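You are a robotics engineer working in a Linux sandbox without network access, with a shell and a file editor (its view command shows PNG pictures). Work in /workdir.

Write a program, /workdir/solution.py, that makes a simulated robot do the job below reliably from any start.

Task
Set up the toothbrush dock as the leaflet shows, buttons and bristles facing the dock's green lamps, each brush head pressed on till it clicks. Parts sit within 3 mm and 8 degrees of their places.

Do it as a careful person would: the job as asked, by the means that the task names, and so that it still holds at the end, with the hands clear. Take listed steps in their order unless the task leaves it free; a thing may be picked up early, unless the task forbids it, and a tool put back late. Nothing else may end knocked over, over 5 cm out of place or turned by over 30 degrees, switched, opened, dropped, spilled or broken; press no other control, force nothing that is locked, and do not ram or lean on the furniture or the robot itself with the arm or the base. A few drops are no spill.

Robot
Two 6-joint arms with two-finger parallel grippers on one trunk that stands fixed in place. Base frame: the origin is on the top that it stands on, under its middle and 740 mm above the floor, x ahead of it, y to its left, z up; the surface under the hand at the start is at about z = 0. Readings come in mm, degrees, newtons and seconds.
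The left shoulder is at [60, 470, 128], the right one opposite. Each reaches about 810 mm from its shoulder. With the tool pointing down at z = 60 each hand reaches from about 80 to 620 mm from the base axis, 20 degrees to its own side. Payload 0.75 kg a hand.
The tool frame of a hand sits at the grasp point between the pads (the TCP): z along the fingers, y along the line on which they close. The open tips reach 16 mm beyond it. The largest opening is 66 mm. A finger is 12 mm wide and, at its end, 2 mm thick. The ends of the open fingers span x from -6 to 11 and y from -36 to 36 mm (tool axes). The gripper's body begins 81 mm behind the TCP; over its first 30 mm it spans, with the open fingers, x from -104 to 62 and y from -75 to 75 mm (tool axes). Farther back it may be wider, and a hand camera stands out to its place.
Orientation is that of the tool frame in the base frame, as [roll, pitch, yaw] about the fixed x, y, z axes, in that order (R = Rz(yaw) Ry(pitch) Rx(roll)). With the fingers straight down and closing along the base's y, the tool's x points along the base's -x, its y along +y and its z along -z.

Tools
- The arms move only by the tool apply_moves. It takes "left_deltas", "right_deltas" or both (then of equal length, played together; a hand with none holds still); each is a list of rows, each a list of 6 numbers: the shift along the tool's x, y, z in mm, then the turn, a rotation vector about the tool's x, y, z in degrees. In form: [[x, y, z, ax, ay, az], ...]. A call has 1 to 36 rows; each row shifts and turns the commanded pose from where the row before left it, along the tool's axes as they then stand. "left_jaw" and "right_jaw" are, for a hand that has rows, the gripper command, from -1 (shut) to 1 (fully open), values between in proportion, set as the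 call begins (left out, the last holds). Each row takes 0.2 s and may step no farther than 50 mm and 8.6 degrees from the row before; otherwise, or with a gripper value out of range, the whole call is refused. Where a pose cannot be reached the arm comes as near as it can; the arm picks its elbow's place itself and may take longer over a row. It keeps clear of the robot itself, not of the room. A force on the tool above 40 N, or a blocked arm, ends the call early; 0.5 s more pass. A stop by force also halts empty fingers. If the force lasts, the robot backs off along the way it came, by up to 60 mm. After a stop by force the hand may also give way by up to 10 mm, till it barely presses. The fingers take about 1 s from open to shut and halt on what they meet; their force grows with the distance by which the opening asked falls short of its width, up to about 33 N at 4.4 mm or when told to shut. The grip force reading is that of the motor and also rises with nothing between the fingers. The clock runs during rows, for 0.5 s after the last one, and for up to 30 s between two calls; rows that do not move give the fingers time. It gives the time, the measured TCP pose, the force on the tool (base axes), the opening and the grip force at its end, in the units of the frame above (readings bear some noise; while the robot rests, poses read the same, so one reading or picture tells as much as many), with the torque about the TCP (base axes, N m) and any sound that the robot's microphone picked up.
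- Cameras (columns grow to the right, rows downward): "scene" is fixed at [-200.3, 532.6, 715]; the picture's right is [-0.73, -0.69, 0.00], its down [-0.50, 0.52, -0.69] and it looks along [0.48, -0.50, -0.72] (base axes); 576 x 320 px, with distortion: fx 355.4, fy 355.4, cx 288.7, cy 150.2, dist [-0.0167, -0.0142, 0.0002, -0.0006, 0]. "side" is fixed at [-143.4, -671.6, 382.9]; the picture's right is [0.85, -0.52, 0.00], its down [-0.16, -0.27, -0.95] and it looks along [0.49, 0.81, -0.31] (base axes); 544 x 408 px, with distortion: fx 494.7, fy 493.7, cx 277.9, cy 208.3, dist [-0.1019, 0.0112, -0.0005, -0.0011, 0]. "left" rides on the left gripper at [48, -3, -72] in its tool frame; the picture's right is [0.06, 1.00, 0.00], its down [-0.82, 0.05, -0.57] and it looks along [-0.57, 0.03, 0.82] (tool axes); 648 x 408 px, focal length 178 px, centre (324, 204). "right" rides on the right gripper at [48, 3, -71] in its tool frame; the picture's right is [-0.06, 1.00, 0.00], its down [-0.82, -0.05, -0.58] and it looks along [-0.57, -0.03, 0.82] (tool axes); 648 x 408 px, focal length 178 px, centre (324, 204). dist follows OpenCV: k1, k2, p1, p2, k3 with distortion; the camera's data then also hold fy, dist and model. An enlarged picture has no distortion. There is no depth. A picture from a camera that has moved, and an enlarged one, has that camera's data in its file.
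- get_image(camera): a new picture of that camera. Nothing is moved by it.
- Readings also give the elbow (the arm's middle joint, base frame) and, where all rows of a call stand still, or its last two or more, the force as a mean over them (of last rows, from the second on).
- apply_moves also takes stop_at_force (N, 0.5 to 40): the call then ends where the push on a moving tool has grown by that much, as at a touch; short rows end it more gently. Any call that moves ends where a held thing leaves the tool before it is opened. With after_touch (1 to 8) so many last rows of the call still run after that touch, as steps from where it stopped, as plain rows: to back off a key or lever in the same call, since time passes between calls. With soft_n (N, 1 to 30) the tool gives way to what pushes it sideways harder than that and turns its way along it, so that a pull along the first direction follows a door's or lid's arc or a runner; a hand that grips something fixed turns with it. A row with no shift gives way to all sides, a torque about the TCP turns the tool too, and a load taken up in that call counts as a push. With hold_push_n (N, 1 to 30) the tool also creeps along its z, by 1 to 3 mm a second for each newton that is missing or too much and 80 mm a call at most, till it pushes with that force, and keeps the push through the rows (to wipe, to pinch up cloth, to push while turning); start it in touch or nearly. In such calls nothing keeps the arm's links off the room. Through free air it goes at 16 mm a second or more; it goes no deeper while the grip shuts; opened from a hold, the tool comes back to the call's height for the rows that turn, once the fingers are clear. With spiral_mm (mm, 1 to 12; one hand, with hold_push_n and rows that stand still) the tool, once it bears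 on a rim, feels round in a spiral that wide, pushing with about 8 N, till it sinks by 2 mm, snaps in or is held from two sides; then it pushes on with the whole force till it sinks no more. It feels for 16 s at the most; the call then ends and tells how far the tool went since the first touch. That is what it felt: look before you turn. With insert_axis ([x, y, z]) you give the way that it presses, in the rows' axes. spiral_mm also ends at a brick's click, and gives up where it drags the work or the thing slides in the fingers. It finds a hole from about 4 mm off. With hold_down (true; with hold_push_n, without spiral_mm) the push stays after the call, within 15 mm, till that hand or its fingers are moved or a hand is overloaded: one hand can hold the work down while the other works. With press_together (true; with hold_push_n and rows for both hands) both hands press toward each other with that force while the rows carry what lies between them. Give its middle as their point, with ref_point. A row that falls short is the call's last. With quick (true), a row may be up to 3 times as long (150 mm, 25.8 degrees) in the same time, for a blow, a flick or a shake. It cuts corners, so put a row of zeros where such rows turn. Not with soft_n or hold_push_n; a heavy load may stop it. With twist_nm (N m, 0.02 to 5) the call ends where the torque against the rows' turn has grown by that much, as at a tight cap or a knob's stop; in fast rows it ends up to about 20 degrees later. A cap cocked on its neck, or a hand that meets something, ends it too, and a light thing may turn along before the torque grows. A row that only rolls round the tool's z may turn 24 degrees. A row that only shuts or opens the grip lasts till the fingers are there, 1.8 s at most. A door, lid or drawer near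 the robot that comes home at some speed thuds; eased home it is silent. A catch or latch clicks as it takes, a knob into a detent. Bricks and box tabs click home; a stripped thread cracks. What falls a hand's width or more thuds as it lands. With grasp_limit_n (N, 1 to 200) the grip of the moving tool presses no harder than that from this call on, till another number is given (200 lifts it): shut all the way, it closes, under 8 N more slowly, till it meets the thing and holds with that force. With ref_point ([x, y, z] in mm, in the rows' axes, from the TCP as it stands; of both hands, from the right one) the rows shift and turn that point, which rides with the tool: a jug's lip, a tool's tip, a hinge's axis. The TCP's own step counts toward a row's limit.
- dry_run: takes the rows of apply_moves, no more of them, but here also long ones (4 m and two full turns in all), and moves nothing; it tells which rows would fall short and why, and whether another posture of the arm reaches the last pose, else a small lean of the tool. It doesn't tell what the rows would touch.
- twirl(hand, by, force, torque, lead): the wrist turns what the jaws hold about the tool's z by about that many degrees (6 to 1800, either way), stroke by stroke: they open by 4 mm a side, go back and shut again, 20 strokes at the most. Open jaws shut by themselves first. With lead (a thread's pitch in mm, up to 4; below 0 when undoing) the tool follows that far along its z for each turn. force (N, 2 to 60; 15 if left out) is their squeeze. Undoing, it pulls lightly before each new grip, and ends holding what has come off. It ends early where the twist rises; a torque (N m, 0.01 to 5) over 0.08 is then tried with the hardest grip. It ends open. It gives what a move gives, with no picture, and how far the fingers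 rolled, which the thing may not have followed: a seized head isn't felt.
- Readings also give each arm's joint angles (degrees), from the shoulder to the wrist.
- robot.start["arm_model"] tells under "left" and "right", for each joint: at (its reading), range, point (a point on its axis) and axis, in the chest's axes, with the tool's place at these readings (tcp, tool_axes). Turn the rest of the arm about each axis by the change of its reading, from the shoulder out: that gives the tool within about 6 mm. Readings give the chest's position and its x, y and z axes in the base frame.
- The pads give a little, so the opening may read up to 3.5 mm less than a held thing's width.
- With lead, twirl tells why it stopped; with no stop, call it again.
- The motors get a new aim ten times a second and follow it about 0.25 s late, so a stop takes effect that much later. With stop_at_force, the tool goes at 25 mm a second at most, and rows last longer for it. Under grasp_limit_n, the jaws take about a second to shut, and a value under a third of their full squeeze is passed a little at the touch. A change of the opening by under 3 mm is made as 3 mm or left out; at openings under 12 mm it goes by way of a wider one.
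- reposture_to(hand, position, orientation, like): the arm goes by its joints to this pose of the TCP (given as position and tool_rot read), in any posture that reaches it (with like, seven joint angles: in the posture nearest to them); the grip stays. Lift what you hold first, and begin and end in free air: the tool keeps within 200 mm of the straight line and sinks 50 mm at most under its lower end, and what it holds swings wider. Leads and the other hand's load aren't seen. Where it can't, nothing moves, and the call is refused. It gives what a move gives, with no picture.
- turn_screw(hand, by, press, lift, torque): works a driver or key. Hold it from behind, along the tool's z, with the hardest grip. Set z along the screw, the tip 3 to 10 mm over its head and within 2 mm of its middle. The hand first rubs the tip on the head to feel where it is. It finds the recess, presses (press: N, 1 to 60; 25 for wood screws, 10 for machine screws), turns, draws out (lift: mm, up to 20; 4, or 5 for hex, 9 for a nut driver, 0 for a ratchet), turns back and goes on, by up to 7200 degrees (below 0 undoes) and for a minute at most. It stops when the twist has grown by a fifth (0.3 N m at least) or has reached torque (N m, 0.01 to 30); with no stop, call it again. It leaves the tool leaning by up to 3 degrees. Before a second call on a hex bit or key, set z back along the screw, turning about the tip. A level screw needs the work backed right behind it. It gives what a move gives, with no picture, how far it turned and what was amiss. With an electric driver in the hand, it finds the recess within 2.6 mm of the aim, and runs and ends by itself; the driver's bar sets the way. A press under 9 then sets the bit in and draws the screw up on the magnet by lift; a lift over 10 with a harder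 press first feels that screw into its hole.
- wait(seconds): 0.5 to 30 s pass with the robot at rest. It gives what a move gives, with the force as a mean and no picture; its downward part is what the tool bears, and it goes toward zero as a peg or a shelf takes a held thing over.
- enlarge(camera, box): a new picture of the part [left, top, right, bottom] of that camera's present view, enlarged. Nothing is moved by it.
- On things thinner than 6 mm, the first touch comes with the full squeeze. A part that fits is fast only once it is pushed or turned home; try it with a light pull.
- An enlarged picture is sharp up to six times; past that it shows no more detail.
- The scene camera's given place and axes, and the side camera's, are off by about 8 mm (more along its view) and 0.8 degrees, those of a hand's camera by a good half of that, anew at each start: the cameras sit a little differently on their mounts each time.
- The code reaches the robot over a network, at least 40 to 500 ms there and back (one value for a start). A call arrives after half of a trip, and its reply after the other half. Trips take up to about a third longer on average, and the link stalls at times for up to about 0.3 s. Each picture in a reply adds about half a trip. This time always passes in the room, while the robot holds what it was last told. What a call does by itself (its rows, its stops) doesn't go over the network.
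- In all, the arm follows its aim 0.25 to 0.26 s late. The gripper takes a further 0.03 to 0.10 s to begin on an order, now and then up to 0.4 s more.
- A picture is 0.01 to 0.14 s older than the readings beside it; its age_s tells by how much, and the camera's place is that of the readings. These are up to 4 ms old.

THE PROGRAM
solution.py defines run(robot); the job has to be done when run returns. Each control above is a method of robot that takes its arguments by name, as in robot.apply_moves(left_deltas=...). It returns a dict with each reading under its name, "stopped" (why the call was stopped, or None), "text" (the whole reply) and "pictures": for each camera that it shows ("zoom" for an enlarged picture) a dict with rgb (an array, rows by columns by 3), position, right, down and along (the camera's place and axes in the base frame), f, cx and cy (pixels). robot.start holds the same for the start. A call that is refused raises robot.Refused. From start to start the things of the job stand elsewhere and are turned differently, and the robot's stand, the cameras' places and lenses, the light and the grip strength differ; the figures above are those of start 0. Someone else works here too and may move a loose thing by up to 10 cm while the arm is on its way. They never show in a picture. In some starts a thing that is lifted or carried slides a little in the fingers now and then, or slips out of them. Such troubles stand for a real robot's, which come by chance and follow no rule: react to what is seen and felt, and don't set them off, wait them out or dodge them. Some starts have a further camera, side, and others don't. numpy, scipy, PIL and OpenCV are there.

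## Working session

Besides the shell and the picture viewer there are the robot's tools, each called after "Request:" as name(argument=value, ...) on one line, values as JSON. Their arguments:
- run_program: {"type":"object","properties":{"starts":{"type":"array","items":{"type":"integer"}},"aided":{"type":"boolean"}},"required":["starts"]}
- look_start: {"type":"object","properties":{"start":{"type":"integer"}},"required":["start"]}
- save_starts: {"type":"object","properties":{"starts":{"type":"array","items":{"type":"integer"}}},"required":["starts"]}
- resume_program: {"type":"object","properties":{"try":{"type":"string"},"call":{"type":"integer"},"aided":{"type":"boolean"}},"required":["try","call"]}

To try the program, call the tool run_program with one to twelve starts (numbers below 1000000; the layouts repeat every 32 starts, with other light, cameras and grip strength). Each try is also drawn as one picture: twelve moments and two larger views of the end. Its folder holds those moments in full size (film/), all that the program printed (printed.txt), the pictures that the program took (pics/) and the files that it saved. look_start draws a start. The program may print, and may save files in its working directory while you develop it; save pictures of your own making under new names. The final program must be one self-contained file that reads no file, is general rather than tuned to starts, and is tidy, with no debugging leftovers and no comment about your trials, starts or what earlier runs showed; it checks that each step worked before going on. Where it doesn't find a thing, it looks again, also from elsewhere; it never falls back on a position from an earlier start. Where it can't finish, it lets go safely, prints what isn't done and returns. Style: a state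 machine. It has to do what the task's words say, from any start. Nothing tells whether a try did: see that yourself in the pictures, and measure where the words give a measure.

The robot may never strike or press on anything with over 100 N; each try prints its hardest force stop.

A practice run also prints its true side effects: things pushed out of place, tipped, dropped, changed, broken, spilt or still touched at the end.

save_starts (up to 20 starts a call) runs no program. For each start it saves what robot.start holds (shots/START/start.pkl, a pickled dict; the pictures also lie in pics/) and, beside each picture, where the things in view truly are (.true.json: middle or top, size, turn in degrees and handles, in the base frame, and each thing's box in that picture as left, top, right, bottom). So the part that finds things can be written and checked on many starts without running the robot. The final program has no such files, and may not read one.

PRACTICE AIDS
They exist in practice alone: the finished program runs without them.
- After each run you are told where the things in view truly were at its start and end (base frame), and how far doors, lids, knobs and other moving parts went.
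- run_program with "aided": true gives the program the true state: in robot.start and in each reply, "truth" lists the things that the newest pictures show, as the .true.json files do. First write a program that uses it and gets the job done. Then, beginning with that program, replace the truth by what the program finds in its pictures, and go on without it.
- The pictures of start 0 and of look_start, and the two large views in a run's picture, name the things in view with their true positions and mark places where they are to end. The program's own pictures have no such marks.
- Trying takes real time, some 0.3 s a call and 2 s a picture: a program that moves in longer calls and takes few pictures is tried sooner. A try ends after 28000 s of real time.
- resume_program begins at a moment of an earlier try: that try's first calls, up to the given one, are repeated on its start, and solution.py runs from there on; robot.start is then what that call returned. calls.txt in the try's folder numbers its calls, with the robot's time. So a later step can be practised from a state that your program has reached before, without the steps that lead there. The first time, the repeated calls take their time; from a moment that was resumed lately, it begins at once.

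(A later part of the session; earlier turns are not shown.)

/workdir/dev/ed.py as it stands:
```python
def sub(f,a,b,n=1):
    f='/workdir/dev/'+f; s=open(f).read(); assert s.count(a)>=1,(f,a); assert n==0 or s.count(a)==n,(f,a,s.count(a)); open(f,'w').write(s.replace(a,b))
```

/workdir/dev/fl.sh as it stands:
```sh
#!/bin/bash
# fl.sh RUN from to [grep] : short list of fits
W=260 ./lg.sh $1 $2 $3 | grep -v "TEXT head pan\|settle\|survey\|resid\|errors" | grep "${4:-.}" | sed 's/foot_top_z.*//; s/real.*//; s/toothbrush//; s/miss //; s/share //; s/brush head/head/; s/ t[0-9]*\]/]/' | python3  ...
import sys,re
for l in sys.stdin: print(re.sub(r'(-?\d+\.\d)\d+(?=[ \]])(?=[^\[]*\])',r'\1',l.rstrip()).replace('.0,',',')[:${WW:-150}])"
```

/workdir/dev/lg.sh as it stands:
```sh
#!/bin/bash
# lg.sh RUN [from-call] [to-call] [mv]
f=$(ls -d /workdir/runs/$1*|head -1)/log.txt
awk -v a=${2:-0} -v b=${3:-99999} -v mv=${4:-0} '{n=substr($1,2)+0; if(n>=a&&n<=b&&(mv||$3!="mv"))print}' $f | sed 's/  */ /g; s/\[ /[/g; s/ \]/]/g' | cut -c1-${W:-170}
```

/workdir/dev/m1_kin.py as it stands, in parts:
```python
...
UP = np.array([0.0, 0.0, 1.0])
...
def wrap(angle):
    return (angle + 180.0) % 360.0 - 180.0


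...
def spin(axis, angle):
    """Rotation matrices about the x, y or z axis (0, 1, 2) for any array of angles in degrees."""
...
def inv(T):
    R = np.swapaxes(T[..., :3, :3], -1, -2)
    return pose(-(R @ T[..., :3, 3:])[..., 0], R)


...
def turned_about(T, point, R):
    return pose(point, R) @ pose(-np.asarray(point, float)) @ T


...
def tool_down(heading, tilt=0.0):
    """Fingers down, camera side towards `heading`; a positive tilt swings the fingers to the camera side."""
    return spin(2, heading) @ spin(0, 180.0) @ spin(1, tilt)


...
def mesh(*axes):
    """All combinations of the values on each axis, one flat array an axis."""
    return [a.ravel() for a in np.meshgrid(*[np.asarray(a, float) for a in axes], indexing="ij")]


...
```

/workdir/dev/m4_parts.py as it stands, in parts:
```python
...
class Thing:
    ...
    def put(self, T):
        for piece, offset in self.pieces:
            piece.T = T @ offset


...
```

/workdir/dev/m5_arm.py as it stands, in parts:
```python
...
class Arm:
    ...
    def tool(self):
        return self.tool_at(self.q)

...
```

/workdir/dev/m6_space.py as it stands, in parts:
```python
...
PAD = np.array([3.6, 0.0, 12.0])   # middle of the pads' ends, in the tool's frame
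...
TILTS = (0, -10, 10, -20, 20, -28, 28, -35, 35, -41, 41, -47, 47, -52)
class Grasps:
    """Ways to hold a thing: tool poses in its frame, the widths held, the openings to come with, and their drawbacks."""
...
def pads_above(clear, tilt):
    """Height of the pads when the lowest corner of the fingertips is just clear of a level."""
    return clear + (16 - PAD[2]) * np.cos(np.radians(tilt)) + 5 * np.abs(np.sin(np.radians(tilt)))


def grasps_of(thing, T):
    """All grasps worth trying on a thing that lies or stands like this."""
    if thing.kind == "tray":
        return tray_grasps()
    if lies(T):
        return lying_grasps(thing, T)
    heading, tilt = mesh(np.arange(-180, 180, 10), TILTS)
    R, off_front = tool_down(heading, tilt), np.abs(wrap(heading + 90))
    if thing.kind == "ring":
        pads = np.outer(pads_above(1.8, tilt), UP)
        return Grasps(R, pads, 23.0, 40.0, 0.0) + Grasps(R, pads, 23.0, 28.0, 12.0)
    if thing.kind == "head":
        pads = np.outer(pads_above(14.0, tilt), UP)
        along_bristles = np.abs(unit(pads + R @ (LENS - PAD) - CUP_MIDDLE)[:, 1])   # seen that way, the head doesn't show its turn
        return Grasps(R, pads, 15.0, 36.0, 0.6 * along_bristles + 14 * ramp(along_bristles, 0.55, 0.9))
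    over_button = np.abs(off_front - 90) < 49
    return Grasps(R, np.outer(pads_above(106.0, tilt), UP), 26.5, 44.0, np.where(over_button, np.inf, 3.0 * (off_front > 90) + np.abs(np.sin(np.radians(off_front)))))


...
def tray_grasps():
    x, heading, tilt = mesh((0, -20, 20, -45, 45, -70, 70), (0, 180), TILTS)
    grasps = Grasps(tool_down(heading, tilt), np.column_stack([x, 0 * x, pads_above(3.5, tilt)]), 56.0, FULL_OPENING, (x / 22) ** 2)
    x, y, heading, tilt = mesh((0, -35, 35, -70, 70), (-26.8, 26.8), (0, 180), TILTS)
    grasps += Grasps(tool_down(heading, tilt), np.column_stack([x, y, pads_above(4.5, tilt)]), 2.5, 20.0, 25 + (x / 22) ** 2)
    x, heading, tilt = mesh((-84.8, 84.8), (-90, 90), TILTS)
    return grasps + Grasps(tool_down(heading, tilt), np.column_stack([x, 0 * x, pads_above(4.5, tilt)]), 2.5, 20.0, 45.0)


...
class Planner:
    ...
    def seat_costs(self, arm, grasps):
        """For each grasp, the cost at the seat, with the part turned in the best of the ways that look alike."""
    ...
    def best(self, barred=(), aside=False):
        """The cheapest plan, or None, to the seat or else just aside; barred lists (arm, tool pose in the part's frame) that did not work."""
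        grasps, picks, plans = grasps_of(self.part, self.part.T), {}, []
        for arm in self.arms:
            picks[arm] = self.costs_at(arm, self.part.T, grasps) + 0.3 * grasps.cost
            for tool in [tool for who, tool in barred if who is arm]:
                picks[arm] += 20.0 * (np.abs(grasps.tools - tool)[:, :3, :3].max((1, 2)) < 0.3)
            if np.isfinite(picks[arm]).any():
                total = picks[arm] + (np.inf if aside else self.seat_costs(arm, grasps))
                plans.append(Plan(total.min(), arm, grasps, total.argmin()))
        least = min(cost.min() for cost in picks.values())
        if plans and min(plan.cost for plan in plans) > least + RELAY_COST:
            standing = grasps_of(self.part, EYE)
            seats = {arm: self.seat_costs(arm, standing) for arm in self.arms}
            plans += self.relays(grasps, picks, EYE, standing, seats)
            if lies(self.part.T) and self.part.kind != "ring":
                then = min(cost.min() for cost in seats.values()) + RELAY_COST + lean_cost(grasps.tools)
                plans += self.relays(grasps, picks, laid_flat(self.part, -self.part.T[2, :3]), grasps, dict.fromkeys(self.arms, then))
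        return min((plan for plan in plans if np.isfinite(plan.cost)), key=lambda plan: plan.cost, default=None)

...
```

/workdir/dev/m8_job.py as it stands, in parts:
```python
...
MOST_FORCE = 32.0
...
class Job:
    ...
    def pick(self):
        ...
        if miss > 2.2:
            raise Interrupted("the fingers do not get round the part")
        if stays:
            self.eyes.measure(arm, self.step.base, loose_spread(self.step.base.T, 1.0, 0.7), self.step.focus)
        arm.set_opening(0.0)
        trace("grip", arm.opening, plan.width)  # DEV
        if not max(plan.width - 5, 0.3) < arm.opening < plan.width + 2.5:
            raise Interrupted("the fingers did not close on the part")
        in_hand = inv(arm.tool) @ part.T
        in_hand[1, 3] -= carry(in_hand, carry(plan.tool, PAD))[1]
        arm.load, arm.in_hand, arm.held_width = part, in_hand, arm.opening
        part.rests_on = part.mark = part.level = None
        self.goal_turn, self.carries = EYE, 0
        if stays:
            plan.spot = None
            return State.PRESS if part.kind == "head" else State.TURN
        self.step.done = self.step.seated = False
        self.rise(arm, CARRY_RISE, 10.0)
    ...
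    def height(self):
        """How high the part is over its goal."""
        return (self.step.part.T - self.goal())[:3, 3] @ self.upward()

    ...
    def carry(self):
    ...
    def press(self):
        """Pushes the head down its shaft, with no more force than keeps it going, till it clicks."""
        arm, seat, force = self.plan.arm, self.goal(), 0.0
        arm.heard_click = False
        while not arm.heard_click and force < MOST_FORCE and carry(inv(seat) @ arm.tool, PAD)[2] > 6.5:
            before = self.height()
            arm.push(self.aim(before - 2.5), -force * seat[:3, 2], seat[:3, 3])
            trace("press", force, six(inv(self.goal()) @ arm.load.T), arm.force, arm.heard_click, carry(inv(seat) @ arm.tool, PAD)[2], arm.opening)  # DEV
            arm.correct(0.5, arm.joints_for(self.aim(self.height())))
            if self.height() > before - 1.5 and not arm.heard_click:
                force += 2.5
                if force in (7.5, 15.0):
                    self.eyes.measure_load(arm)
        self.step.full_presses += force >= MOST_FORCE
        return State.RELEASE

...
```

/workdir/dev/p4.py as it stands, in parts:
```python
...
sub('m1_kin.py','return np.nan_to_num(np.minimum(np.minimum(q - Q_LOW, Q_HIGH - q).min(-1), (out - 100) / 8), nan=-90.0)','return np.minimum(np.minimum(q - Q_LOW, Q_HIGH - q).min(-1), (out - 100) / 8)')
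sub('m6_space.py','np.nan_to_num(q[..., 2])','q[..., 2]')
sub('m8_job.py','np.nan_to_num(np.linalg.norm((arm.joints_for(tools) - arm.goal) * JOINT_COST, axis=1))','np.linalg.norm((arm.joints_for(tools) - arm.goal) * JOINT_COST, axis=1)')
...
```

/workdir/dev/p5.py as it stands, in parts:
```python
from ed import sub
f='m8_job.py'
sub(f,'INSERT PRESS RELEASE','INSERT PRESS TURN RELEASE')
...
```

```bash
cd /workdir/dev; cat > /tmp/x.py <<'E'
from ed import sub
sub('m6_space.py','''    over_button = np.abs(off_front - 90) < 49
    return Grasps(R, np.outer(pads_above(106.0, tilt), UP), 26.5, 44.0, np.where(over_button, np.inf, 3.0 * (off_front > 90) + np.abs(np.sin(np.radians(off_front)))))
''','''    over_button = np.abs(off_front - 90) < 49   # there the fingers have to stay above the panel
    cost = 40.0 * over_button + 3.0 * (off_front > 90) + np.abs(np.sin(np.radians(off_front)))
    return Grasps(R, np.outer(pads_above(106.0 + 9 * over_button, tilt), UP), 26.5 - 0.7 * over_button, 44.0, cost)
''')
sub('m6_space.py','''    x, y, heading, tilt = mesh((0, -35, 35, -70, 70), (-26.8, 26.8), (0, 180), TILTS)
    grasps += Grasps(tool_down(heading, tilt), np.column_stack([x, y, pads_above(4.5, tilt)]), 2.5, 20.0, 25 + (x / 22) ** 2)
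''','''    x, y, heading, skew, tilt = mesh((0, -30, 30, -52, 52, -70, 70), (-26.8, 26.8), (0, 180), (0, -18, 18), TILTS)
    grasps += Grasps(tool_down(heading + skew, tilt), np.column_stack([x, y, pads_above(6.0, tilt)]), 2.5, 22.0, 25 + (x / 22) ** 2 + 3 * np.abs(skew))
''')
E
PYTHONPATH=. python3 /tmp/x.py; cp bak8/m6_space.py /tmp/old_m6.py; time python3 t15.py 17 3 15 4 1 2
```

```text
17 l52(84)>l10(14) l20(9) l0(4) l0(66)>l0(66)>l0(66)> r20(19)>l20(5) r52(29) l28(11) l35(13) l20(5) r0(30)>l35(20) 5s
3 l28(20) l10(4) l35(24) l0(3) NONE NONE r41(19) r0(13)>l10(2) r0(15)>l20(5) r0(11)>l0(1) 3s
15 l0(12) l0(3) l10(34)>r41(21) l10(4) r20(7) r28(11) l10(2) r0(12)>l0(2) r0(15)>l10(5) r0(11)>l0(1) 5s
4 l20(19) l0(3) l10(5) l0(3) r28(9) l20(9) l10(3) r0(12)>l0(2) r35(12) r0(12)>l0(1) 4s
1 l41(35) l0(3) l0(3) l0(3) l0(5) l35(14) r28(10) r28(10) r10(3) r0(13)>l10(2) 3s
2 l10(12) l10(3) l0(3) l0(31)>l35(18) l28(10) l0(2) l20(8) r0(13)>l10(2) r0(11)>l0(1) r0(15)>l20(5) 4s
real	0m24.453s
user	0m22.803s
sys	0m1.828s
```

```bash
cd /workdir/dev; cat > /tmp/x.py <<'E'
from ed import sub
sub('m6_space.py','''seats = {arm: self.seat_costs(arm, standing) for arm in self.arms}''','''seats = {arm: self.seat_costs(arm, standing) + 0.3 * standing.cost for arm in self.arms}''')
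sub('m8_job.py','''        in_hand = inv(arm.tool) @ part.T
''','''        if part.kind == "tray":   # the closing fingers turn it square with them
            skew = wrap(4 * np.degrees(np.arctan2(plan.tool[1, 1], plan.tool[0, 1]))) / 4
            part.put(turned_about(part.T, carry(arm.tool, PAD), spin(2, skew)))
        in_hand = inv(arm.tool) @ part.T
''')
E
PYTHONPATH=. python3 /tmp/x.py; time python3 t15.py 17 0 5 6 7 8 9 10 11 12 13 14 16 18 19 20 21 22 23 24 25 26 27 28 29 30 31; python3 build.py
```

```text
17 l52(85)>l10(14) l20(9) l0(4) l35(69) r20(19)>l20(5) r52(29) l28(11) l35(13) l20(5) r0(30)>l35(20) 4s
0 l10(15) l0(3) l0(3) l10(4) r20(5) r35(13) r20(8) r28(9) l20(5) r20(5) 1s
5 l0(11) l0(3) l0(3) l10(4) r28(9) r10(3) l20(7) r0(12)>l0(1) r28(8) r10(14)>l10(2) 3s
6 l0(11) l0(3) l20(22)>l0(5) l10(15)>l0(3) r0(2) r10(2) r10(3) r10(3) r0(4) r20(7) 3s
7 l10(12) l0(3) l0(3) l0(3) r0(12)>l0(2) l0(2) r0(12)>l0(2) l28(8) l20(5) r0(11)>l0(1) 2s
8 l20(23) l0(3) l0(3) l0(3) l10(5) l20(8) l0(2) r0(12)>l0(1) l20(5) r0(12)>l0(1) 3s
9 l0(11) l0(2) l0(3) l0(3) r20(7) r0(12)>l0(2) l10(2) r0(12)>l0(1) r0(12)>l0(2) r20(5) 3s
10 r10(13) l0(14)>r10(3) l0(16)>r10(5) l0(14)>r0(3) r10(2) r10(3) r0(2) r10(2) r10(4) r0(1) 4s
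11 l0(11) l0(3) l0(3) l0(3) r0(12)>l0(2) l0(2) l10(3) r0(12)>l0(1) r0(13)>l10(2) r0(11)>l0(1) 4s
12 l10(37)>r10(16) l0(14)>r10(3) l20(13) l0(14)>r10(3) r10(3) r10(3) r10(2) r10(4) r10(4) r10(2) 5s
13 l0(12) l20(6) l0(5) l0(15)>r0(3) l20(5) r10(2) r0(2) r10(2) r20(5) r0(1) 1s
14 l0(12) l10(3) l0(3) l10(5) l0(2) l0(2) l10(2) r0(12)>l0(2) r28(8) r0(13)>l10(3) 2s
16 r35(24) l28(16) l0(25)>r35(13) l20(6) l28(9) r35(13) r10(16)>l20(5) r0(22)>l35(12) r0(26)>r41(16) r0(16)>l20(6) 8s
18 l35(30) l0(3) l0(3) l0(3) l20(7) r41(20) l0(2) r0(12)>l0(1) l20(7) r20(5) 2s
19 l0(11) l0(3) l10(20)>l10(6) l0(3) r10(3) r10(4) l0(2) r28(12) r20(6) r0(12)>l0(1) 3s
20 l0(12) l0(3) l0(3) l0(3) l0(2) l10(5) l0(2) r0(12)>l0(1) l28(8) r0(12)>l0(2) 2s
21 l20(16) l0(3) l0(3) l0(3) l10(5) l20(8) r20(5) l20(7) l20(5) r28(9) 2s
22 l10(13) l10(5) l0(3) l41(29) l20(6) l28(9) l28(9) l28(9) l20(5) r0(21)>l28(11) 2s
23 l0(11) l0(3) r20(18)>l0(3) r28(10) r0(2) r20(5) r0(2) r10(3) r20(5) r0(2) 2s
24 l0(11) l0(3) l0(3) l0(3) r0(13)>l0(2) l20(6) r28(9) l28(10) l20(5) r0(12)>l0(1) 2s
25 l35(53)>l10(13) l10(4) l10(8) l0(3) r20(8) r28(19) l0(2) r0(13)>l10(2) r10(16)>r20(6) r0(12)>l0(1) 3s
26 l0(11) l0(3) l0(3) l0(3) l10(2) l20(7) l0(2) r0(12)>l0(1) l20(7) r0(11)>l0(1) 2s
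27 l0(11) l0(3) l0(3) l0(5) r10(3) r41(20) r10(4) l28(11) l28(13) r20(7) 2s
28 l0(11) l0(3) l0(3) l10(4) l0(2) r10(3) l28(11) r0(12)>l0(1) r20(5) r0(13)>l10(3) 2s
29 l10(16) l0(3) l0(3) l0(3) l0(2) r0(12)>l0(2) r28(9) r0(12)>l0(1) l20(5) r0(13)>l10(2) 4s
30 l10(19) l0(3) l0(3) l0(3) l0(2) l20(5) r35(13) r0(12)>l0(1) r10(13)>l0(2) r0(12)>l0(2) 4s
31 l0(11) l0(3) l0(3) l0(3) l10(3) l0(2) r0(13)>l0(2) l10(4) l20(6) r0(12)>l0(1) 2s
2549 lines
real	1m17.867s
user	1m12.769s
sys	0m5.262s
```

Request:
run_program(starts=[81,113,145,89], aided=true)

```text
start 81: the program ran to its end; ended at 1073 s after 685 calls; force stops 0; side effects: none; picture: runs/042_start81/film.png
truly, at the start (base frame, mm): toothbrush dock middle [110.0, 126.0, 21.0], turned -178.0 degrees; drip tray middle [-102.0, 254.0, 8.0], turned -151.0 degrees; pink toothbrush handle middle [299.0, 283.0, 93.0], turned -41.0 degrees; yellow name ring middle [-37.0, -207.0, 5.0], turned -47.0 degrees; black toothbrush handle middle [225.0, 390.0, 93.0], turned -77.0 degrees; green name ring middle [69.0, -271.0, 5.0], turned -16.0 degrees; teal toothbrush handle middle [262.0, 337.0, 93.0], turned -47.0 degrees; orange name ring middle [185.0, -43.0, 5.0], turned -167.0 degrees; brush head middle [255.0, -134.0, 50.0], turned -97.0 degrees; brush head middle [249.0, -188.0, 50.0], turned -97.0 degrees; brush head middle [242.0, -243.0, 50.0], turned -97.0 degrees; handle block middle [262.0, 337.0, 12.0], turned -55.0 degrees; peg board middle [250.0, -188.0, 14.0], turned -97.0 degrees; leaflet middle [472.0, 92.0, 133.0], turned -91.0 degrees
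truly, at the end (base frame, mm): toothbrush dock middle [110.0, 126.0, 21.0], turned -178.0 degrees; drip tray middle [109.0, 121.0, 32.0], turned -178.0 degrees; pink toothbrush handle middle [169.0, 123.0, 116.0], turned -178.0 degrees; yellow name ring middle [169.0, 123.0, 173.0], turned -94.0 degrees; black toothbrush handle middle [109.0, 121.0, 116.0], turned -178.0 degrees; green name ring middle [109.0, 120.0, 173.0], turned 84.0 degrees; teal toothbrush handle middle [49.0, 119.0, 116.0], turned -178.0 degrees; orange name ring middle [49.0, 118.0, 173.0], turned -167.0 degrees; brush head middle [49.0, 121.0, 216.0], turned 178.0 degrees; brush head middle [169.0, 125.0, 215.0], turned -177.0 degrees; brush head middle [109.0, 123.0, 215.0], turned -179.0 degrees; handle block middle [261.0, 337.0, 12.0], turned -55.0 degrees; peg board middle [249.0, -193.0, 14.0], turned -97.0 degrees
The dock is set up.

start 113: the program ran to its end; ended at 792 s after 522 calls; force stops 0; side effects: none; picture: runs/042_start113/film.png
truly, at the start (base frame, mm): toothbrush dock middle [110.0, 126.0, 21.0], turned -178.0 degrees; drip tray middle [-102.0, 254.0, 8.0], turned -151.0 degrees; pink toothbrush handle middle [299.0, 283.0, 93.0], turned -41.0 degrees; yellow name ring middle [-37.0, -207.0, 5.0], turned -47.0 degrees; black toothbrush handle middle [225.0, 390.0, 93.0], turned -77.0 degrees; green name ring middle [69.0, -271.0, 5.0], turned -16.0 degrees; teal toothbrush handle middle [262.0, 337.0, 93.0], turned -47.0 degrees; orange name ring middle [185.0, -43.0, 5.0], turned -167.0 degrees; brush head middle [255.0, -134.0, 50.0], turned -97.0 degrees; brush head middle [249.0, -188.0, 50.0], turned -97.0 degrees; brush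 head middle [242.0, -243.0, 50.0], turned -97.0 degrees; handle block middle [262.0, 337.0, 12.0], turned -55.0 degrees; leaflet middle [472.0, 92.0, 133.0], turned -91.0 degrees; peg board middle [250.0, -188.0, 14.0], turned -97.0 degrees
truly, at the end (base frame, mm): toothbrush dock middle [109.0, 126.0, 21.0], turned -178.0 degrees; drip tray middle [109.0, 121.0, 32.0], turned -179.0 degrees; pink toothbrush handle middle [169.0, 123.0, 116.0], turned -179.0 degrees; yellow name ring middle [169.0, 123.0, 173.0], turned -96.0 degrees; black toothbrush handle middle [110.0, 121.0, 116.0], turned -177.0 degrees; green name ring middle [109.0, 121.0, 173.0], turned 27.0 degrees; teal toothbrush handle middle [49.0, 119.0, 116.0], turned -178.0 degrees; orange name ring middle [49.0, 119.0, 173.0], turned -164.0 degrees; brush head middle [169.0, 125.0, 215.0], turned 180.0 degrees; brush head middle [110.0, 123.0, 215.0], turned -178.0 degrees; brush head middle [49.0, 120.0, 215.0], turned -180.0 degrees; handle block middle [261.0, 337.0, 12.0], turned -55.0 degrees; peg board middle [248.0, -187.0, 14.0], turned -96.0 degrees
The dock is set up.

start 145: the program ran to its end; ended at 904 s after 595 calls; force stops 0; side effects: none; picture: runs/042_start145/film.png
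truly, at the start (base frame, mm): toothbrush dock middle [110.0, 126.0, 21.0], turned -178.0 degrees; drip tray middle [-102.0, 254.0, 8.0], turned -151.0 degrees; pink toothbrush handle middle [299.0, 283.0, 93.0], turned -41.0 degrees; yellow name ring middle [-37.0, -207.0, 5.0], turned -47.0 degrees; black toothbrush handle middle [225.0, 390.0, 93.0], turned -77.0 degrees; green name ring middle [69.0, -271.0, 5.0], turned -16.0 degrees; teal toothbrush handle middle [262.0, 337.0, 93.0], turned -47.0 degrees; orange name ring middle [185.0, -43.0, 5.0], turned -167.0 degrees; brush head middle [255.0, -134.0, 50.0], turned -97.0 degrees; brush head middle [249.0, -188.0, 50.0], turned -97.0 degrees; brush head middle [242.0, -243.0, 50.0], turned -97.0 degrees; handle block middle [262.0, 337.0, 12.0], turned -55.0 degrees; peg board middle [250.0, -188.0, 14.0], turned -97.0 degrees
truly, at the end (base frame, mm): toothbrush dock middle [110.0, 126.0, 21.0], turned -178.0 degrees; drip tray middle [110.0, 120.0, 32.0], turned -178.0 degrees; pink toothbrush handle middle [169.0, 123.0, 116.0], turned -179.0 degrees; yellow name ring middle [170.0, 123.0, 173.0], turned -32.0 degrees; black toothbrush handle middle [110.0, 120.0, 116.0], turned -177.0 degrees; green name ring middle [110.0, 120.0, 173.0], turned -31.0 degrees; teal toothbrush handle middle [50.0, 118.0, 116.0], turned -177.0 degrees; orange name ring middle [50.0, 118.0, 173.0], turned -164.0 degrees; brush head middle [50.0, 120.0, 215.0], turned 180.0 degrees; brush head middle [169.0, 125.0, 215.0], turned -178.0 degrees; brush head middle [110.0, 122.0, 215.0], turned -178.0 degrees; handle block middle [261.0, 337.0, 12.0], turned -55.0 degrees; peg board middle [248.0, -193.0, 14.0],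 turned -97.0 degrees
The dock is set up.

start 89: the program ran to its end; ended at 871 s after 561 calls; force stops 0; side effects: none; picture: runs/042_start89/film.png
truly, at the start (base frame, mm): toothbrush dock middle [166.0, 84.0, 21.0], turned 75.0 degrees; drip tray middle [-10.0, 246.0, 8.0], turned 109.0 degrees; pink toothbrush handle middle [340.0, 302.0, 93.0], turned -46.0 degrees; yellow name ring middle [71.0, -90.0, 5.0], turned -170.0 degrees; black toothbrush handle middle [276.0, 415.0, 93.0], turned -82.0 degrees; green name ring middle [409.0, -209.0, 5.0], turned -96.0 degrees; teal toothbrush handle middle [308.0, 358.0, 93.0], turned -52.0 degrees; orange name ring middle [295.0, -23.0, 5.0], turned 167.0 degrees; brush head middle [154.0, -102.0, 50.0], turned -72.0 degrees; brush head middle [171.0, -154.0, 50.0], turned -72.0 degrees; brush head middle [188.0, -207.0, 50.0], turned -72.0 degrees; handle block middle [308.0, 358.0, 12.0], turned -60.0 degrees; leaflet middle [550.0, 158.0, 133.0], turned -90.0 degrees; peg board middle [173.0, -154.0, 14.0], turned -72.0 degrees
truly, at the end (base frame, mm): toothbrush dock middle [166.0, 84.0, 21.0], turned 75.0 degrees; drip tray middle [162.0, 85.0, 32.0], turned -105.0 degrees; pink toothbrush handle middle [146.0, 27.0, 116.0], turned 74.0 degrees; yellow name ring middle [146.0, 26.0, 173.0], turned 176.0 degrees; black toothbrush handle middle [162.0, 85.0, 116.0], turned 76.0 degrees; green name ring middle [162.0, 85.0, 173.0], turned 79.0 degrees; teal toothbrush handle middle [178.0, 143.0, 116.0], turned 75.0 degrees; orange name ring middle [177.0, 144.0, 173.0], turned -138.0 degrees; brush head middle [147.0, 26.0, 215.0], turned 73.0 degrees; brush head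 middle [179.0, 143.0, 215.0], turned 76.0 degrees; brush head middle [163.0, 85.0, 217.0], turned 75.0 degrees; handle block middle [305.0, 360.0, 12.0], turned -60.0 degrees; peg board middle [171.0, -160.0, 14.0], turned -72.0 degrees
The dock is set up.
```

```bash
cd /workdir/dev; grep "INTERRUPTED\|LOST\|BUG" /workdir/runs/042_*/log.txt | cut -c15-170; grep -c "heard: snap" /workdir/runs/042_*/log.txt; grep -n "PLAN\|snap\|judge brush" /workdir/runs/042_start89/log.txt | grep -v " mv " | tail -22 | cut -c1-170
```

```text
042_start113/log.txt:[101 t199] INTERRUPTED the part can't be placed as it is held
042_start145/log.txt:[101 t205] INTERRUPTED the part can't be placed as it is held
042_start145/log.txt:[309 t494] INTERRUPTED the part does not go on
042_start145/log.txt:[319 t504] INTERRUPTED the part does not go on
042_start81/log.txt:[115 t233] INTERRUPTED there is no free way
042_start81/log.txt:[116 t236] INTERRUPTED there is no free way
042_start81/log.txt:[117 t239] INTERRUPTED there is no free way
042_start81/log.txt:[306 t503] LOST yellow ring
042_start81/log.txt:[330 t543] LOST yellow ring
042_start81/log.txt:[356 t583] LOST yellow ring
042_start81/log.txt:[398 t646] INTERRUPTED the part doesn't show in the fingers
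042_start81/log.txt:[402 t650] INTERRUPTED the way is out of reach
042_start81/log.txt:[567 t889] INTERRUPTED the grasp no longer fits
042_start81/log.txt:[570 t900] INTERRUPTED the grasp no longer fits
042_start81/log.txt:[610 t962] INTERRUPTED the grasp no longer fits
/workdir/runs/042_start113/log.txt:6
/workdir/runs/042_start145/log.txt:6
/workdir/runs/042_start81/log.txt:6
/workdir/runs/042_start89/log.txt:6
149:[101 t200] PLAN drip tray left cost 12.9 lean 10 q [ -46.   29.   90.   -8.   55. -130.] spot None
250:[150 t265] PLAN black handle left cost 3.7 lean 10 q [-17. -28. 137.   4.  62. -16.] spot None
315:[181 t315] PLAN pink handle left cost 8.1 lean 10 q [ -36.    0.  110.   10.   76. -121.] spot None
377:[210 t359] PLAN teal handle left cost 3.0 lean 0 q [-24. -12. 123.   1.  70. -21.] spot None
439:[239 t400] PLAN green ring right cost 7.1 lean 20 q [ 45.  26.  97. -21.  62. 107.] spot None
491:[265 t441] PLAN yellow ring right cost 17.0 lean 28 q [  73.   14.  120.   41.   47. -104.] spot None
554:[295 t481] PLAN orange ring left cost 1.7 lean 0 q [-65.  47.  57.   1.  76.  -4.] spot None
630:[333 t536] PLAN brush head 1 right cost 12.5 lean 0 q [ 62.  -0. 128.   2.  53.  95.] spot [275.   0.   0.   0.   0. -60.]
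672:[356 t572] PLAN brush head 1 left cost 2.4 lean 10 q [-69.  44.  62.   9.  82.  51.] spot None
782:[408 t646] TEXT heard: snap
792:[413 t651] judge brush head 1 [ 0.36  0.14  1.68 -0.68 -0.25 -0.05] True 0.0
794:[413 t651] PLAN brush head 2 right cost 16.4 lean 10 q [ 70.   9. 116.  12.  49. 125.] spot [ 345. -280.    0.    0.    0.    0.]
840:[438 t694] PLAN brush head 2 right cost 5.2 lean 20 q [ 24.   2. 132.  28.  35. 114.] spot None
927:[480 t752] TEXT heard: snap
937:[485 t758] judge brush head 2 [ 0.63  0.29  0.46 -0.42  0.91 -0.01] True 0.0
939:[485 t758] PLAN brush head 3 right cost 11.8 lean 0 q [ 69.   7. 119.   2.  55.   1.] spot [275. -35.   0.   0.   0. 180.]
977:[505 t792] PLAN brush head 3 left cost 1.6 lean 0 q [-67.  46.  57.   1.  78. -67.] spot None
1054:[543 t849] TEXT heard: snap
1064:[548 t855] judge brush head 3 [-0.06 -0.15  0.14  0.06  0.    0.47] True 0.0
1072:[551 t860] judge brush head 1 [ 0.07  0.02  0.94  0.15 -0.08 -1.86] True 0.0
1080:[555 t862] judge brush head 2 [ 0.22 -0.31 -0.39  0.27  0.16 -2.05] True 0.0
1088:[559 t864] judge brush head 3 [ 0.48 -1.16  0.13  0.5   0.28  1.16] True 0.0
```

```bash
cd /workdir/dev; W=210 ./lg.sh 042_start89 380 414 1 | grep -v "settle" | cut -c1-210 | grep "press\|fit\|TEXT\|STATE\|judge" | tail -42
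```

```text
[380 t608] fit 162 brush head 1 l share 0.78 n 65 miss 0.43 sur 0.2 f 495 moved [-0.07 0.2 0.05 0.15 0.04 -0.01] true [162.0, 85.0, 246.0] 75 tilt=0 foot_top_z=[207.0, 284.0]
[380 t608] fit 163 brush head 1 l share 0.86 n 75 miss 0.65 sur 1.9 f 495 moved [-0.69 2.93 0.3 2.37 0.5 0.51] true [162.0, 85.0, 246.0] 75 tilt=0 foot_top_z=[207.0, 284.0]
[381 t608] fit 164 black handle l share 0.79 n 77 miss 0.48 sur 1.4 f 781 moved [-0.77 -0.18 -0.25 -0.75 0.27 -0.] true [161.0, 85.0, 116.0] 75 tilt=0 foot_top_z=[28.0, 203.0]
[386 t616] fit 165 brush head 1 l share 0.76 n 63 miss 0.42 sur 0.2 f 494 moved [0.1 -0.15 -0.02 -0.1 -0.1 0.08] true [163.0, 87.0, 245.0] 75 tilt=1 foot_top_z=[207.0, 284.0]
[386 t616] fit 166 brush head 1 l share 0.83 n 74 miss 0.62 sur 1.1 f 494 moved [-1.13 4.07 0.38 3.3 0.86 0.56] true [163.0, 87.0, 245.0] 75 tilt=1 foot_top_z=[207.0, 284.0]
[387 t616] fit 167 black handle l share 0.80 n 83 miss 0.58 sur 1.2 f 778 moved [0.21 0.22 -0.38 -0.64 0.23 0.] true [161.0, 85.0, 116.0] 75 tilt=0 foot_top_z=[28.0, 203.0]
[392 t624] fit 168 brush head 1 l share 0.80 n 67 miss 0.49 sur 1.1 f 495 moved [-0.47 1.05 0.08 0.84 0.35 0.29] true [162.0, 86.0, 245.0] 75 tilt=1 foot_top_z=[206.0, 283.0]
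[392 t624] fit 169 brush head 1 l share 0.84 n 73 miss 0.56 sur 0.8 f 495 moved [-0.49 2.69 0.22 2.15 0.37 0.44] true [162.0, 86.0, 245.0] 75 tilt=1 foot_top_z=[206.0, 283.0]
[395 t628] fit 170 brush head 1 l share 0.81 n 67 miss 0.45 sur 1.1 f 490 moved [0.44 -1.01 -0.12 -0.8 -0.34 -0.2] true [164.0, 86.0, 245.0] 75 tilt=1 foot_top_z=[207.0, 284.0]
[395 t628] fit 171 brush head 1 l share 0.80 n 73 miss 0.59 sur 1.0 f 490 moved [-0.92 3.67 0.34 2.96 0.72 0.3] true [164.0, 86.0, 245.0] 75 tilt=1 foot_top_z=[207.0, 284.0]
[396 t628] fit 172 black handle l share 0.82 n 88 miss 0.54 sur 1.2 f 776 moved [0.13 -0.01 -0.3 -0.69 0.16 0.] true [161.0, 85.0, 116.0] 75 tilt=0 foot_top_z=[28.0, 203.0]
[396 t628] STATE INSERT brush head 1 real 321 cpu 50
[398 t632] STATE PRESS brush head 1 real 324 cpu 50
[399 t633] press 0.0 [0.1 -0.05 16.47 0.11 0.06 -0.13] [1.3 -3.5 3.8] False 34.71 13.2
[400 t635] press 0.0 [-0.72 -0.61 15.58 0.04 0.23 0.41] [0.3 -2.4 5.5] False 33.82 13.2
[401 t636] press 2.5 [-0.49 -0.61 15.07 -0.13 0.38 0.26] [-0.4 0.1 3.9] False 33.31 13.2
[402 t638] press 5.0 [1.71 0.64 12.42 -0.04 -0.33 0.12] [-0.7 0.5 2.9] False 30.65 13.2
[403 t639] press 5.0 [0.49 -0.47 11.83 -0.2 0.03 -0.2] [0.1 -0.1 4.3] False 30.06 13.2
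[404 t639] fit 173 brush head 1 l share 0.81 n 69 miss 0.54 sur 0.7 f 495 moved [-0.19 0.71 0.09 0.57 0.13 0.19] true [163.0, 86.0, 227.0] 75 tilt=1 foot_top_z=[189.0, 266.0]
[404 t639] fit 174 brush head 1 l share 0.87 n 73 miss 0.66 sur 0.5 f 495 moved [0.13 1.1 0.15 0.87 -0.14 0.25] true [163.0, 86.0, 227.0] 75 tilt=1 foot_top_z=[189.0, 266.0]
[405 t641] press 7.5 [0.44 0.68 9.32 0.22 -0.3 0.07] [0.6 -0.4 6.6] False 27.4 13.2
[406 t643] press 7.5 [-0.62 0.36 8.03 0.06 0.06 0.15] [0.6 -1.8 11.] False 26.12 13.2
[407 t644] press 10.0 [-0.15 0.36 7.21 -0.31 0.43 0.24] [-0.3 -0.6 12.6] False 25.3 13.2
[408 t646] TEXT heard: snap
[408 t646] press 12.5 [0.21 0.57 1.1 0.24 -0.61 -0.07] [-0.1 -0.4 7.2] True 19.18 13.2
[408 t646] STATE RELEASE brush head 1 real 338 cpu 51
[411 t651] STATE CHECK brush head 1 real 340 cpu 51
[412 t651] fit 175 brush head 1 l share 1.00 n 100 miss 0.34 sur 1.4 f 1071 moved [-0.04 -0.6 2.11 -0.08 -0.66 0.04] true [163.0, 85.0, 217.0] 75 tilt=1 foot_top_z=[178.0, 255.0]
[413 t651] fit 176 black handle l share 0.72 n 69 miss 0.30 sur 0.8 f 993 moved [0.7 0.84 0.13 -0.09 -0.25 0.] true [162.0, 85.0, 116.0] 76 tilt=0 foot_top_z=[28.0, 203.0]
[413 t651] judge brush head 1 [0.36 0.14 1.68 -0.68 -0.25 -0.05] True 0.0
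[413 t651] STATE CHOOSE brush head 1 real 341 cpu 51
[413 t651] STATE PICK brush head 2 real 342 cpu 52
```

```bash
cd /workdir/dev; cat > /tmp/x.py <<'E'
from ed import sub
sub('m8_job.py','''        arm.heard_click = False
        while not arm.heard_click and force < MOST_FORCE and carry(inv(seat) @ arm.tool, PAD)[2] > 6.5:
            before = self.height()
''','''        arm.heard_click = home = False
        while not home and force < MOST_FORCE and carry(inv(seat) @ arm.tool, PAD)[2] > 6.5:
            before, home = self.height(), arm.heard_click   # one more stroke follows the click
''')
E
PYTHONPATH=. python3 /tmp/x.py; WW=150 ./fl.sh 042_start81 94 135 | grep -v "lower\|press\|panel\|peek" | head -50;  WW=150 ./fl.sh 042_start81 296 410 | grep -v "lower\|press\|panel\|peek" | head -90
```

```text
[104] guesses green ring [(0.13, array([66., -272., 0., 0., 0., 0.]))]
[106] fit 21 green ring r 0.94 n 96 0.51 sur 1.6 f 875 moved [-0.8 -3. 3.1 -0.4 1.2 0.1] true [69, -271, 5.0] -16 tilt=0
[106] STATE CHOOSE
[106] PLAN drip tray left cost 75.0 lean 47 q [-73. -2. 155. -70. 55. 147.] spot [415. 385. 0. 0. 0. 150.]
[106] STATE PICK drip tray
[109] fit 22 drip tray l 0.94 n 291 0.40 sur 0.8 f 422 moved [-1.4 -0.7 0.3 0.2 0.0 0.0] true [-102, 254, 8.0] -151 tilt=0
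[112] fit 23 drip tray l 0.84 n 146 0.55 sur 0.4 f 662 moved [-0.3 -0.7 0.0 0.0 -0.0 -0.1] true [-102, 254, 8.0] -151 tilt=0
[112] grasp off [-0.3 -0.8 -0.2 -0.0 -0.2 -0.4]
[113] grip 1.9 2.5
[115] fit 24 drip tray l 0.83 n 75 0.49 sur 1.0 f 628 moved [-0.4 -0.7 0.0 0.2 0.2 0.5] true [-102, 274, 66.0] -169 tilt=1
[115] fit 25 drip tray l 0.87 n 78 0.48 sur 2.2 f 628 moved [-0.5 -0.7 0.0 0.2 0.3 0.5] true [-102, 274, 66.0] -169 tilt=1
[115] STATE CARRY drip tray
[115] INTERRUPTED there is no free way
[115] STATE RECOVER drip tray
[116] STATE CARRY drip tray
[116] INTERRUPTED there is no free way
[116] STATE RECOVER drip tray
[117] STATE CARRY drip tray
[117] INTERRUPTED there is no free way
[117] STATE RECOVER drip tray
[118] STATE PUT_ASIDE drip tray
[118] STATE CARRY drip tray
[119] STATE SET_DOWN drip tray
[120] fit 26 drip tray l 0.76 n 72 0.54 sur 2.3 f 629 moved [-1.7 -0.3 0.6 1.7 0.6 1.3] true [100, 307, 71.0] 157 tilt=2
[120] fit 27 drip tray l 0.83 n 84 0.40 sur 2.1 f 629 moved [-1.3 -1.9 1.4 1.2 1.0 2.3] true [100, 307, 71.0] 157 tilt=2
[124] STATE RELEASE drip tray
[127] STATE CHECK drip tray
[128] fit 28 drip tray l 0.22 n 64 0.81 sur 4.6 f 388 moved [2.1 -7.3 0.2 0.1 1.1 3.4] true [91, 307, 8.0] 161 tilt=0
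[128] fit 29 drip tray l 0.98 n 307 0.42 sur 3.6 f 388 moved [-7.4 -12.2 -0.3 -0.2 -0.0 6.4] true [91, 307, 8.0] 161 tilt=0
[128] STATE CHOOSE drip tray
[128] PLAN drip tray left cost 13.3 lean 10 q [-61. -13. 149. -15. 52. -37.] spot None
[128] STATE PICK drip tray
[130] fit 30 drip tray l 1.00 n 275 0.24 sur 0.4 f 290 moved [-0.1 0.2 -0.3 -0.0 -0.1 -0.0] true [91, 307, 8.0] 161 tilt=0
[134] fit 31 drip tray l 1.00 n 234 0.26 sur 1.0 f 245 moved [0.2 -0.6 -0.7 -0. -0.1 0.] true [91, 307, 8.0] 161 tilt=0
[134] grasp off [0.6 0.8 -0.6 -0.1 0.1 -0.1]
[135] grip 55.2 56.0
[296] fit 116 black handle l 0.88 n 60 0.51 sur 0.8 f 864 moved [-0.6 -0.8 -0.2 -0.1 0.1 0.] true [109, 121, 116.0] -178 tilt=0
[296] judge green ring [-0.0 0.3 0.8 0.3 -0.0 -80.2] True 0.0
[296] STATE CHOOSE green ring
[296] PLAN yellow ring right cost 29.0 lean 52 q [75. 8. 150. 75. 54. -150.] spot None
[296] STATE PICK yellow ring
[299] fit 117 yellow ring r 0.99 n 90 0.32 sur 5.9 f 850 moved [-1.1 -0.9 4.9 -0.8 1.0 0.1] true [-37, -207, 5.0] -47 tilt=0
[302] fit 118 yellow ring r 0.13 n 11 0.53 sur 2.3 f 1071 moved [0.2 3.9 0.9 -0.0 0.0 -0.1] true [-37, -207, 5.0] -47 tilt=0
[302] fit 119 yellow ring r 0.58 n 49 0.58 sur 4.9 f 1071 moved [-0.7 4.3 4.1 -0.1 0.5 -0.0] true [-37, -207, 5.0] -47 tilt=0
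[303] fit 120 yellow ring r 0.63 n 53 0.57 sur 4.8 f 1071 moved [-0.2 4.3 4.2 -0.0 0.4 -0.0] true [-37, -207, 5.0] -47 tilt=0
[303] fit 121 yellow ring r 0.60 n 50 0.56 sur 4.7 f 1071 moved [-0.2 4.3 4.2 -0.0 0.4 -0.0] true [-37, -207, 5.0] -47 tilt=0
[303] grasp off [-0.2 4.4 -1.9 -0.6 -0.3 1.3]
[305] fit 122 yellow ring r 0.14 n 12 0.47 sur 1.3 f 1071 moved [0.0 -0.1 1.1 -0.1 -0.0 0.] true [-37, -207, 5.0] -47 tilt=0
[305] fit 123 yellow ring r 0.36 n 31 0.60 sur 3.7 f 1071 moved [-5.7 1.4 2.7 -0.3 -0.1 0.0] true [-37, -207, 5.0] -47 tilt=0
[306] fit 124 yellow ring r 0.53 n 45 0.66 sur 4.9 f 1071 moved [-0.9 0.4 4.3 0.1 0.1 -0.] true [-37, -207, 5.0] -47 tilt=0
[306] fit 125 yellow ring r 0.47 n 40 0.69 sur 2.5 f 1071 moved [-11.2 6.0 2.0 -0.0 -0.2 -0.] true [-37, -207, 5.0] -47 tilt=0
[306] LOST yellow ring
[306] STATE RECOVER yellow ring
[307] STATE SURVEY yellow ring
[323] fit 126 yellow ring r 0.90 n 95 0.41 sur 0.8 f 1071 moved [2.9 -6.0 -2.1 -0.6 -0.0 -0.0] true [-37, -207, 5.0] -47 tilt=0
[323] STATE CHOOSE yellow ring
[323] PLAN yellow ring right cost 48.7 lean 52 q [74. 8. 150. 74. 54. -151.] spot None
[323] STATE PICK yellow ring
[325] fit 127 yellow ring r 1.00 n 89 0.34 sur 6.4 f 835 moved [-2.8 2.0 5.3 -0.8 1.0 0.2] true [-37, -207, 5.0] -47 tilt=0
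[329] fit 128 yellow ring r 0.16 n 14 0.64 sur 3.3 f 1071 moved [-1.9 0.4 2.7 -0.0 0.0 0.0] true [-37, -207, 5.0] -47 tilt=0
[329] fit 129 yellow ring r 0.38 n 32 0.69 sur 3.8 f 1071 moved [-9.5 8. 1.1 -0.1 -0.5 0.2] true [-37, -207, 5.0] -47 tilt=0
[330] fit 130 yellow ring r 0.39 n 33 0.50 sur 3.4 f 1071 moved [-11.5 10.3 1.9 -0.1 -0.3 0.0] true [-37, -207, 5.0] -47 tilt=0
[330] fit 131 yellow ring r 0.42 n 36 0.53 sur 2.5 f 1071 moved [-11.7 10.3 1.8 -0.3 -0.3 0.0] true [-37, -207, 5.0] -47 tilt=0
[330] LOST yellow ring
[330] STATE RECOVER yellow ring
[331] STATE SURVEY yellow ring
[347] fit 132 yellow ring r 1.00 n 102 0.30 sur 1.0 f 1036 moved [3.7 0.9 -3.7 -0.2 -0.4 -0.0] true [-37, -207, 5.0] -47 tilt=0
[347] STATE CHOOSE yellow ring
[347] PLAN yellow ring right cost 68.9 lean 52 q [74. 8. 149. 74. 54. -150.] spot None
[347] STATE PICK yellow ring
[349] fit 133 yellow ring r 0.99 n 90 0.35 sur 6.4 f 818 moved [-3.5 -1. 5.3 -0.8 1.1 0.3] true [-37, -207, 5.0] -47 tilt=0
[352] fit 134 yellow ring r 0.18 n 15 0.64 sur 2.4 f 1071 moved [-0.0 3.8 1.2 -0.0 0.0 -0.1] true [-37, -207, 5.0] -47 tilt=0
[352] fit 135 yellow ring r 0.40 n 34 0.71 sur 3.8 f 1071 moved [-9.4 7.9 1.3 -0.3 -0.3 0.2] true [-37, -207, 5.0] -47 tilt=0
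[353] fit 136 yellow ring r 0.64 n 54 0.58 sur 5.1 f 1071 moved [-0.5 4.0 4.4 -0.0 0.5 -0.0] true [-37, -207, 5.0] -47 tilt=0
[353] fit 137 yellow ring r 0.42 n 35 0.64 sur 2.6 f 1071 moved [-11.3 10.5 2.0 0.1 -0.1 0.0] true [-37, -207, 5.0] -47 tilt=0
[353] grasp off [0.1 4.1 -2.3 -0.6 -0.2 0.7]
[355] fit 138 yellow ring r 0.14 n 12 0.44 sur 1.2 f 1071 moved [-0.3 -0.0 1.0 -0.0 -0.0 0.] true [-37, -207, 5.0] -47 tilt=0
[355] fit 139 yellow ring r 0.59 n 50 0.73 sur 4.9 f 1071 moved [-0.7 0.1 4.3 -0.1 0.1 0.] true [-37, -207, 5.0] -47 tilt=0
[356] fit 140 yellow ring r 0.48 n 41 0.64 sur 3.1 f 1071 moved [-11.7 6.8 1.9 -0.0 -0.1 -0.] true [-37, -207, 5.0] -47 tilt=0
[356] fit 141 yellow ring r 0.51 n 43 0.66 sur 2.4 f 1071 moved [-11.5 6.6 1.9 0.0 -0.3 -0.] true [-37, -207, 5.0] -47 tilt=0
[356] LOST yellow ring
[356] STATE RECOVER yellow ring
[357] STATE SURVEY yellow ring
[373] fit 142 yellow ring r 0.95 n 97 0.31 sur 0.9 f 982 moved [-0.4 -2.8 1.5 -0.8 0.3 0.1] true [-37, -207, 5.0] -47 tilt=0
[373] STATE CHOOSE yellow ring
[373] PLAN yellow ring right cost 89.2 lean 53 q [75. 8. 149. 74. 54. -149.] spot None
[373] STATE PICK yellow ring
[375] fit 143 yellow ring r 1.00 n 92 0.16 sur 0.9 f 824 moved [1.1 -1.6 -0.3 -0.4 0.3 0.0] true [-37, -207, 5.0] -47 tilt=0
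[378] fit 144 yellow ring r 0.79 n 67 0.33 sur 2.0 f 1071 moved [0.3 3.5 0.7 0.1 0.4 -0.1] true [-37, -207, 5.0] -47 tilt=0
[378] grasp off [0.5 3.7 -0.0 -0.0 0.4 0.1]
[380] fit 145 yellow ring r 0.84 n 71 0.37 sur 0.3 f 1071 moved [-0.0 0.4 0.0 -0.0 0.0 0.] true [-37, -207, 5.0] -47 tilt=0
[380] grasp off [0.3 0.4 -0.5 0.0 -0.1 0.0]
[381] grip 21.8 23.0
[383] fit 146 yellow ring r 0.90 n 56 0.21 sur 1.1 f 1071 moved [0.9 -0.3 0.4 0.0 0.2 -0.0] true [-37, -206, 64.0] -47 tilt=0
[383] fit 147 yellow ring r 0.90 n 56 0.22 sur 0.3 f 1071 moved [1.0 -0.3 0.4 0. 0.1 -0.0] true [-37, -206, 64.0] -47 tilt=0
[383] STATE CARRY yellow ring
[384] STATE ALIGN yellow ring
[385] fit 148 yellow ring r 0.73 n 45 0.10 sur 0.3 f 1071 moved [0.3 -0.0 0.0 -0.0 -0.0 0.] true [164, 122, 226.0] -89 tilt=2
[385] fit 149 yellow ring r 0.80 n 49 0.48 sur 2.2 f 1071 moved [-4.2 1.7 -1.9 -1.2 -2.1 -0.2] true [164, 122, 226.0] -89 tilt=2
[386] fit 150 pink handle r 0.93 n 103 0.53 sur 4.8 f 450 moved [-0.1 2.3 3.2 1. -1.6 -0.1] true [170, 122, 116.0] -179 tilt=0
[390] fit 151 yellow ring r 0.59 n 33 0.12 sur 0.1 f 1071 moved [-0.0 0.0 -0.0 -0. 0.0 -0.0] true [168, 121, 184.0] -89 tilt=0
[390] fit 152 yellow ring r 0.76 n 38 0.50 sur 1.6 f 1071 moved [-4.8 1.8 -2.1 -1.3 -2.4 -0.2] true [168, 121, 184.0] -89 tilt=0
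[390] STATE CARRY yellow ring
[391] STATE ALIGN yellow ring
[393] fit 153 yellow ring r 0.82 n 51 0.51 sur 0.4 f 1071 moved [0.0 -0.1 0.0 0.2 0.3 0.0] true [189, 96, 233.0] -99 tilt=2
[393] fit 154 yellow ring r 0.81 n 50 0.47 sur 0.1 f 1071 moved [0.0 -0.1 0.0 0.2 0.3 0.1] true [189, 96, 233.0] -99 tilt=2
[394] fit 155 pink handle r 0.70 n 88 0.64 sur 3.4 f 438 moved [0.6 0.4 0.9 0.7 -1.7 0.0] true [170, 122, 116.0] -179 tilt=0
[398] fit 156 yellow ring r 0.16 n 9 0.53 sur 1.1 f 1071 moved [-0.1 0.1 1.0 -0.1 0.1 -0.1] true [173, 115, 199.0] -97 tilt=55
[398] fit 157 yellow ring r 0.60 n 34 0.57 sur 4.1 f 1071 moved [-6.5 3.0 6.2 12.4 34.5 -0.1] true [173, 115, 199.0] -97 tilt=55
[398] INTERRUPTED the part doesn't show in the fingers
[398] STATE RECOVER yellow ring
[399] STATE CARRY yellow ring
[400] STATE ALIGN yellow ring
[401] fit 158 yellow ring r 0.08 n 5 0.30 sur 0.8 f 1071 moved [-0.0 -0.2 0.5 0.2 -0.0 0.1] true [173, 116, 232.0] -97 tilt=55
[401] fit 159 yellow ring r 0.60 n 41 0.51 sur 4.4 f 1071 moved [-6.3 2.9 6.4 13.4 36.5 0.1] true [173, 116, 232.0] -97 tilt=55
[402] fit 160 pink handle r 0.61 n 65 0.49 sur 3.4 f 463 moved [-0.3 0.1 0.8 0.6 -1.8 -0.0] true [170, 122, 116.0] -179 tilt=0
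[402] fit 161 pink handle r 0.92 n 103 0.43 sur 5.2 f 463 moved [0.1 -1.5 3.5 0.9 -1.7 -0.0] true [170, 122, 116.0] -179 tilt=0
[402] INTERRUPTED the way is out of reach
[402] STATE RECOVER yellow ring
[403] STATE PUT_ASIDE yellow ring
[403] STATE CARRY yellow ring
[404] STATE SET_DOWN yellow ring
[405] fit 162 yellow ring r 0.69 n 49 0.40 sur 1.0 f 925 moved [0.0 -0.2 0.4 -0.1 0.9 -0.1] true [278, 26, 63.0] -85 tilt=17
[405] fit 163 yellow ring r 0.95 n 69 0.24 sur 2.5 f 925 moved [5.7 -2.7 5.2 5.8 15.4 1.1] true [278, 26, 63.0] -85 tilt=17
[408] STATE RELEASE yellow ring
```

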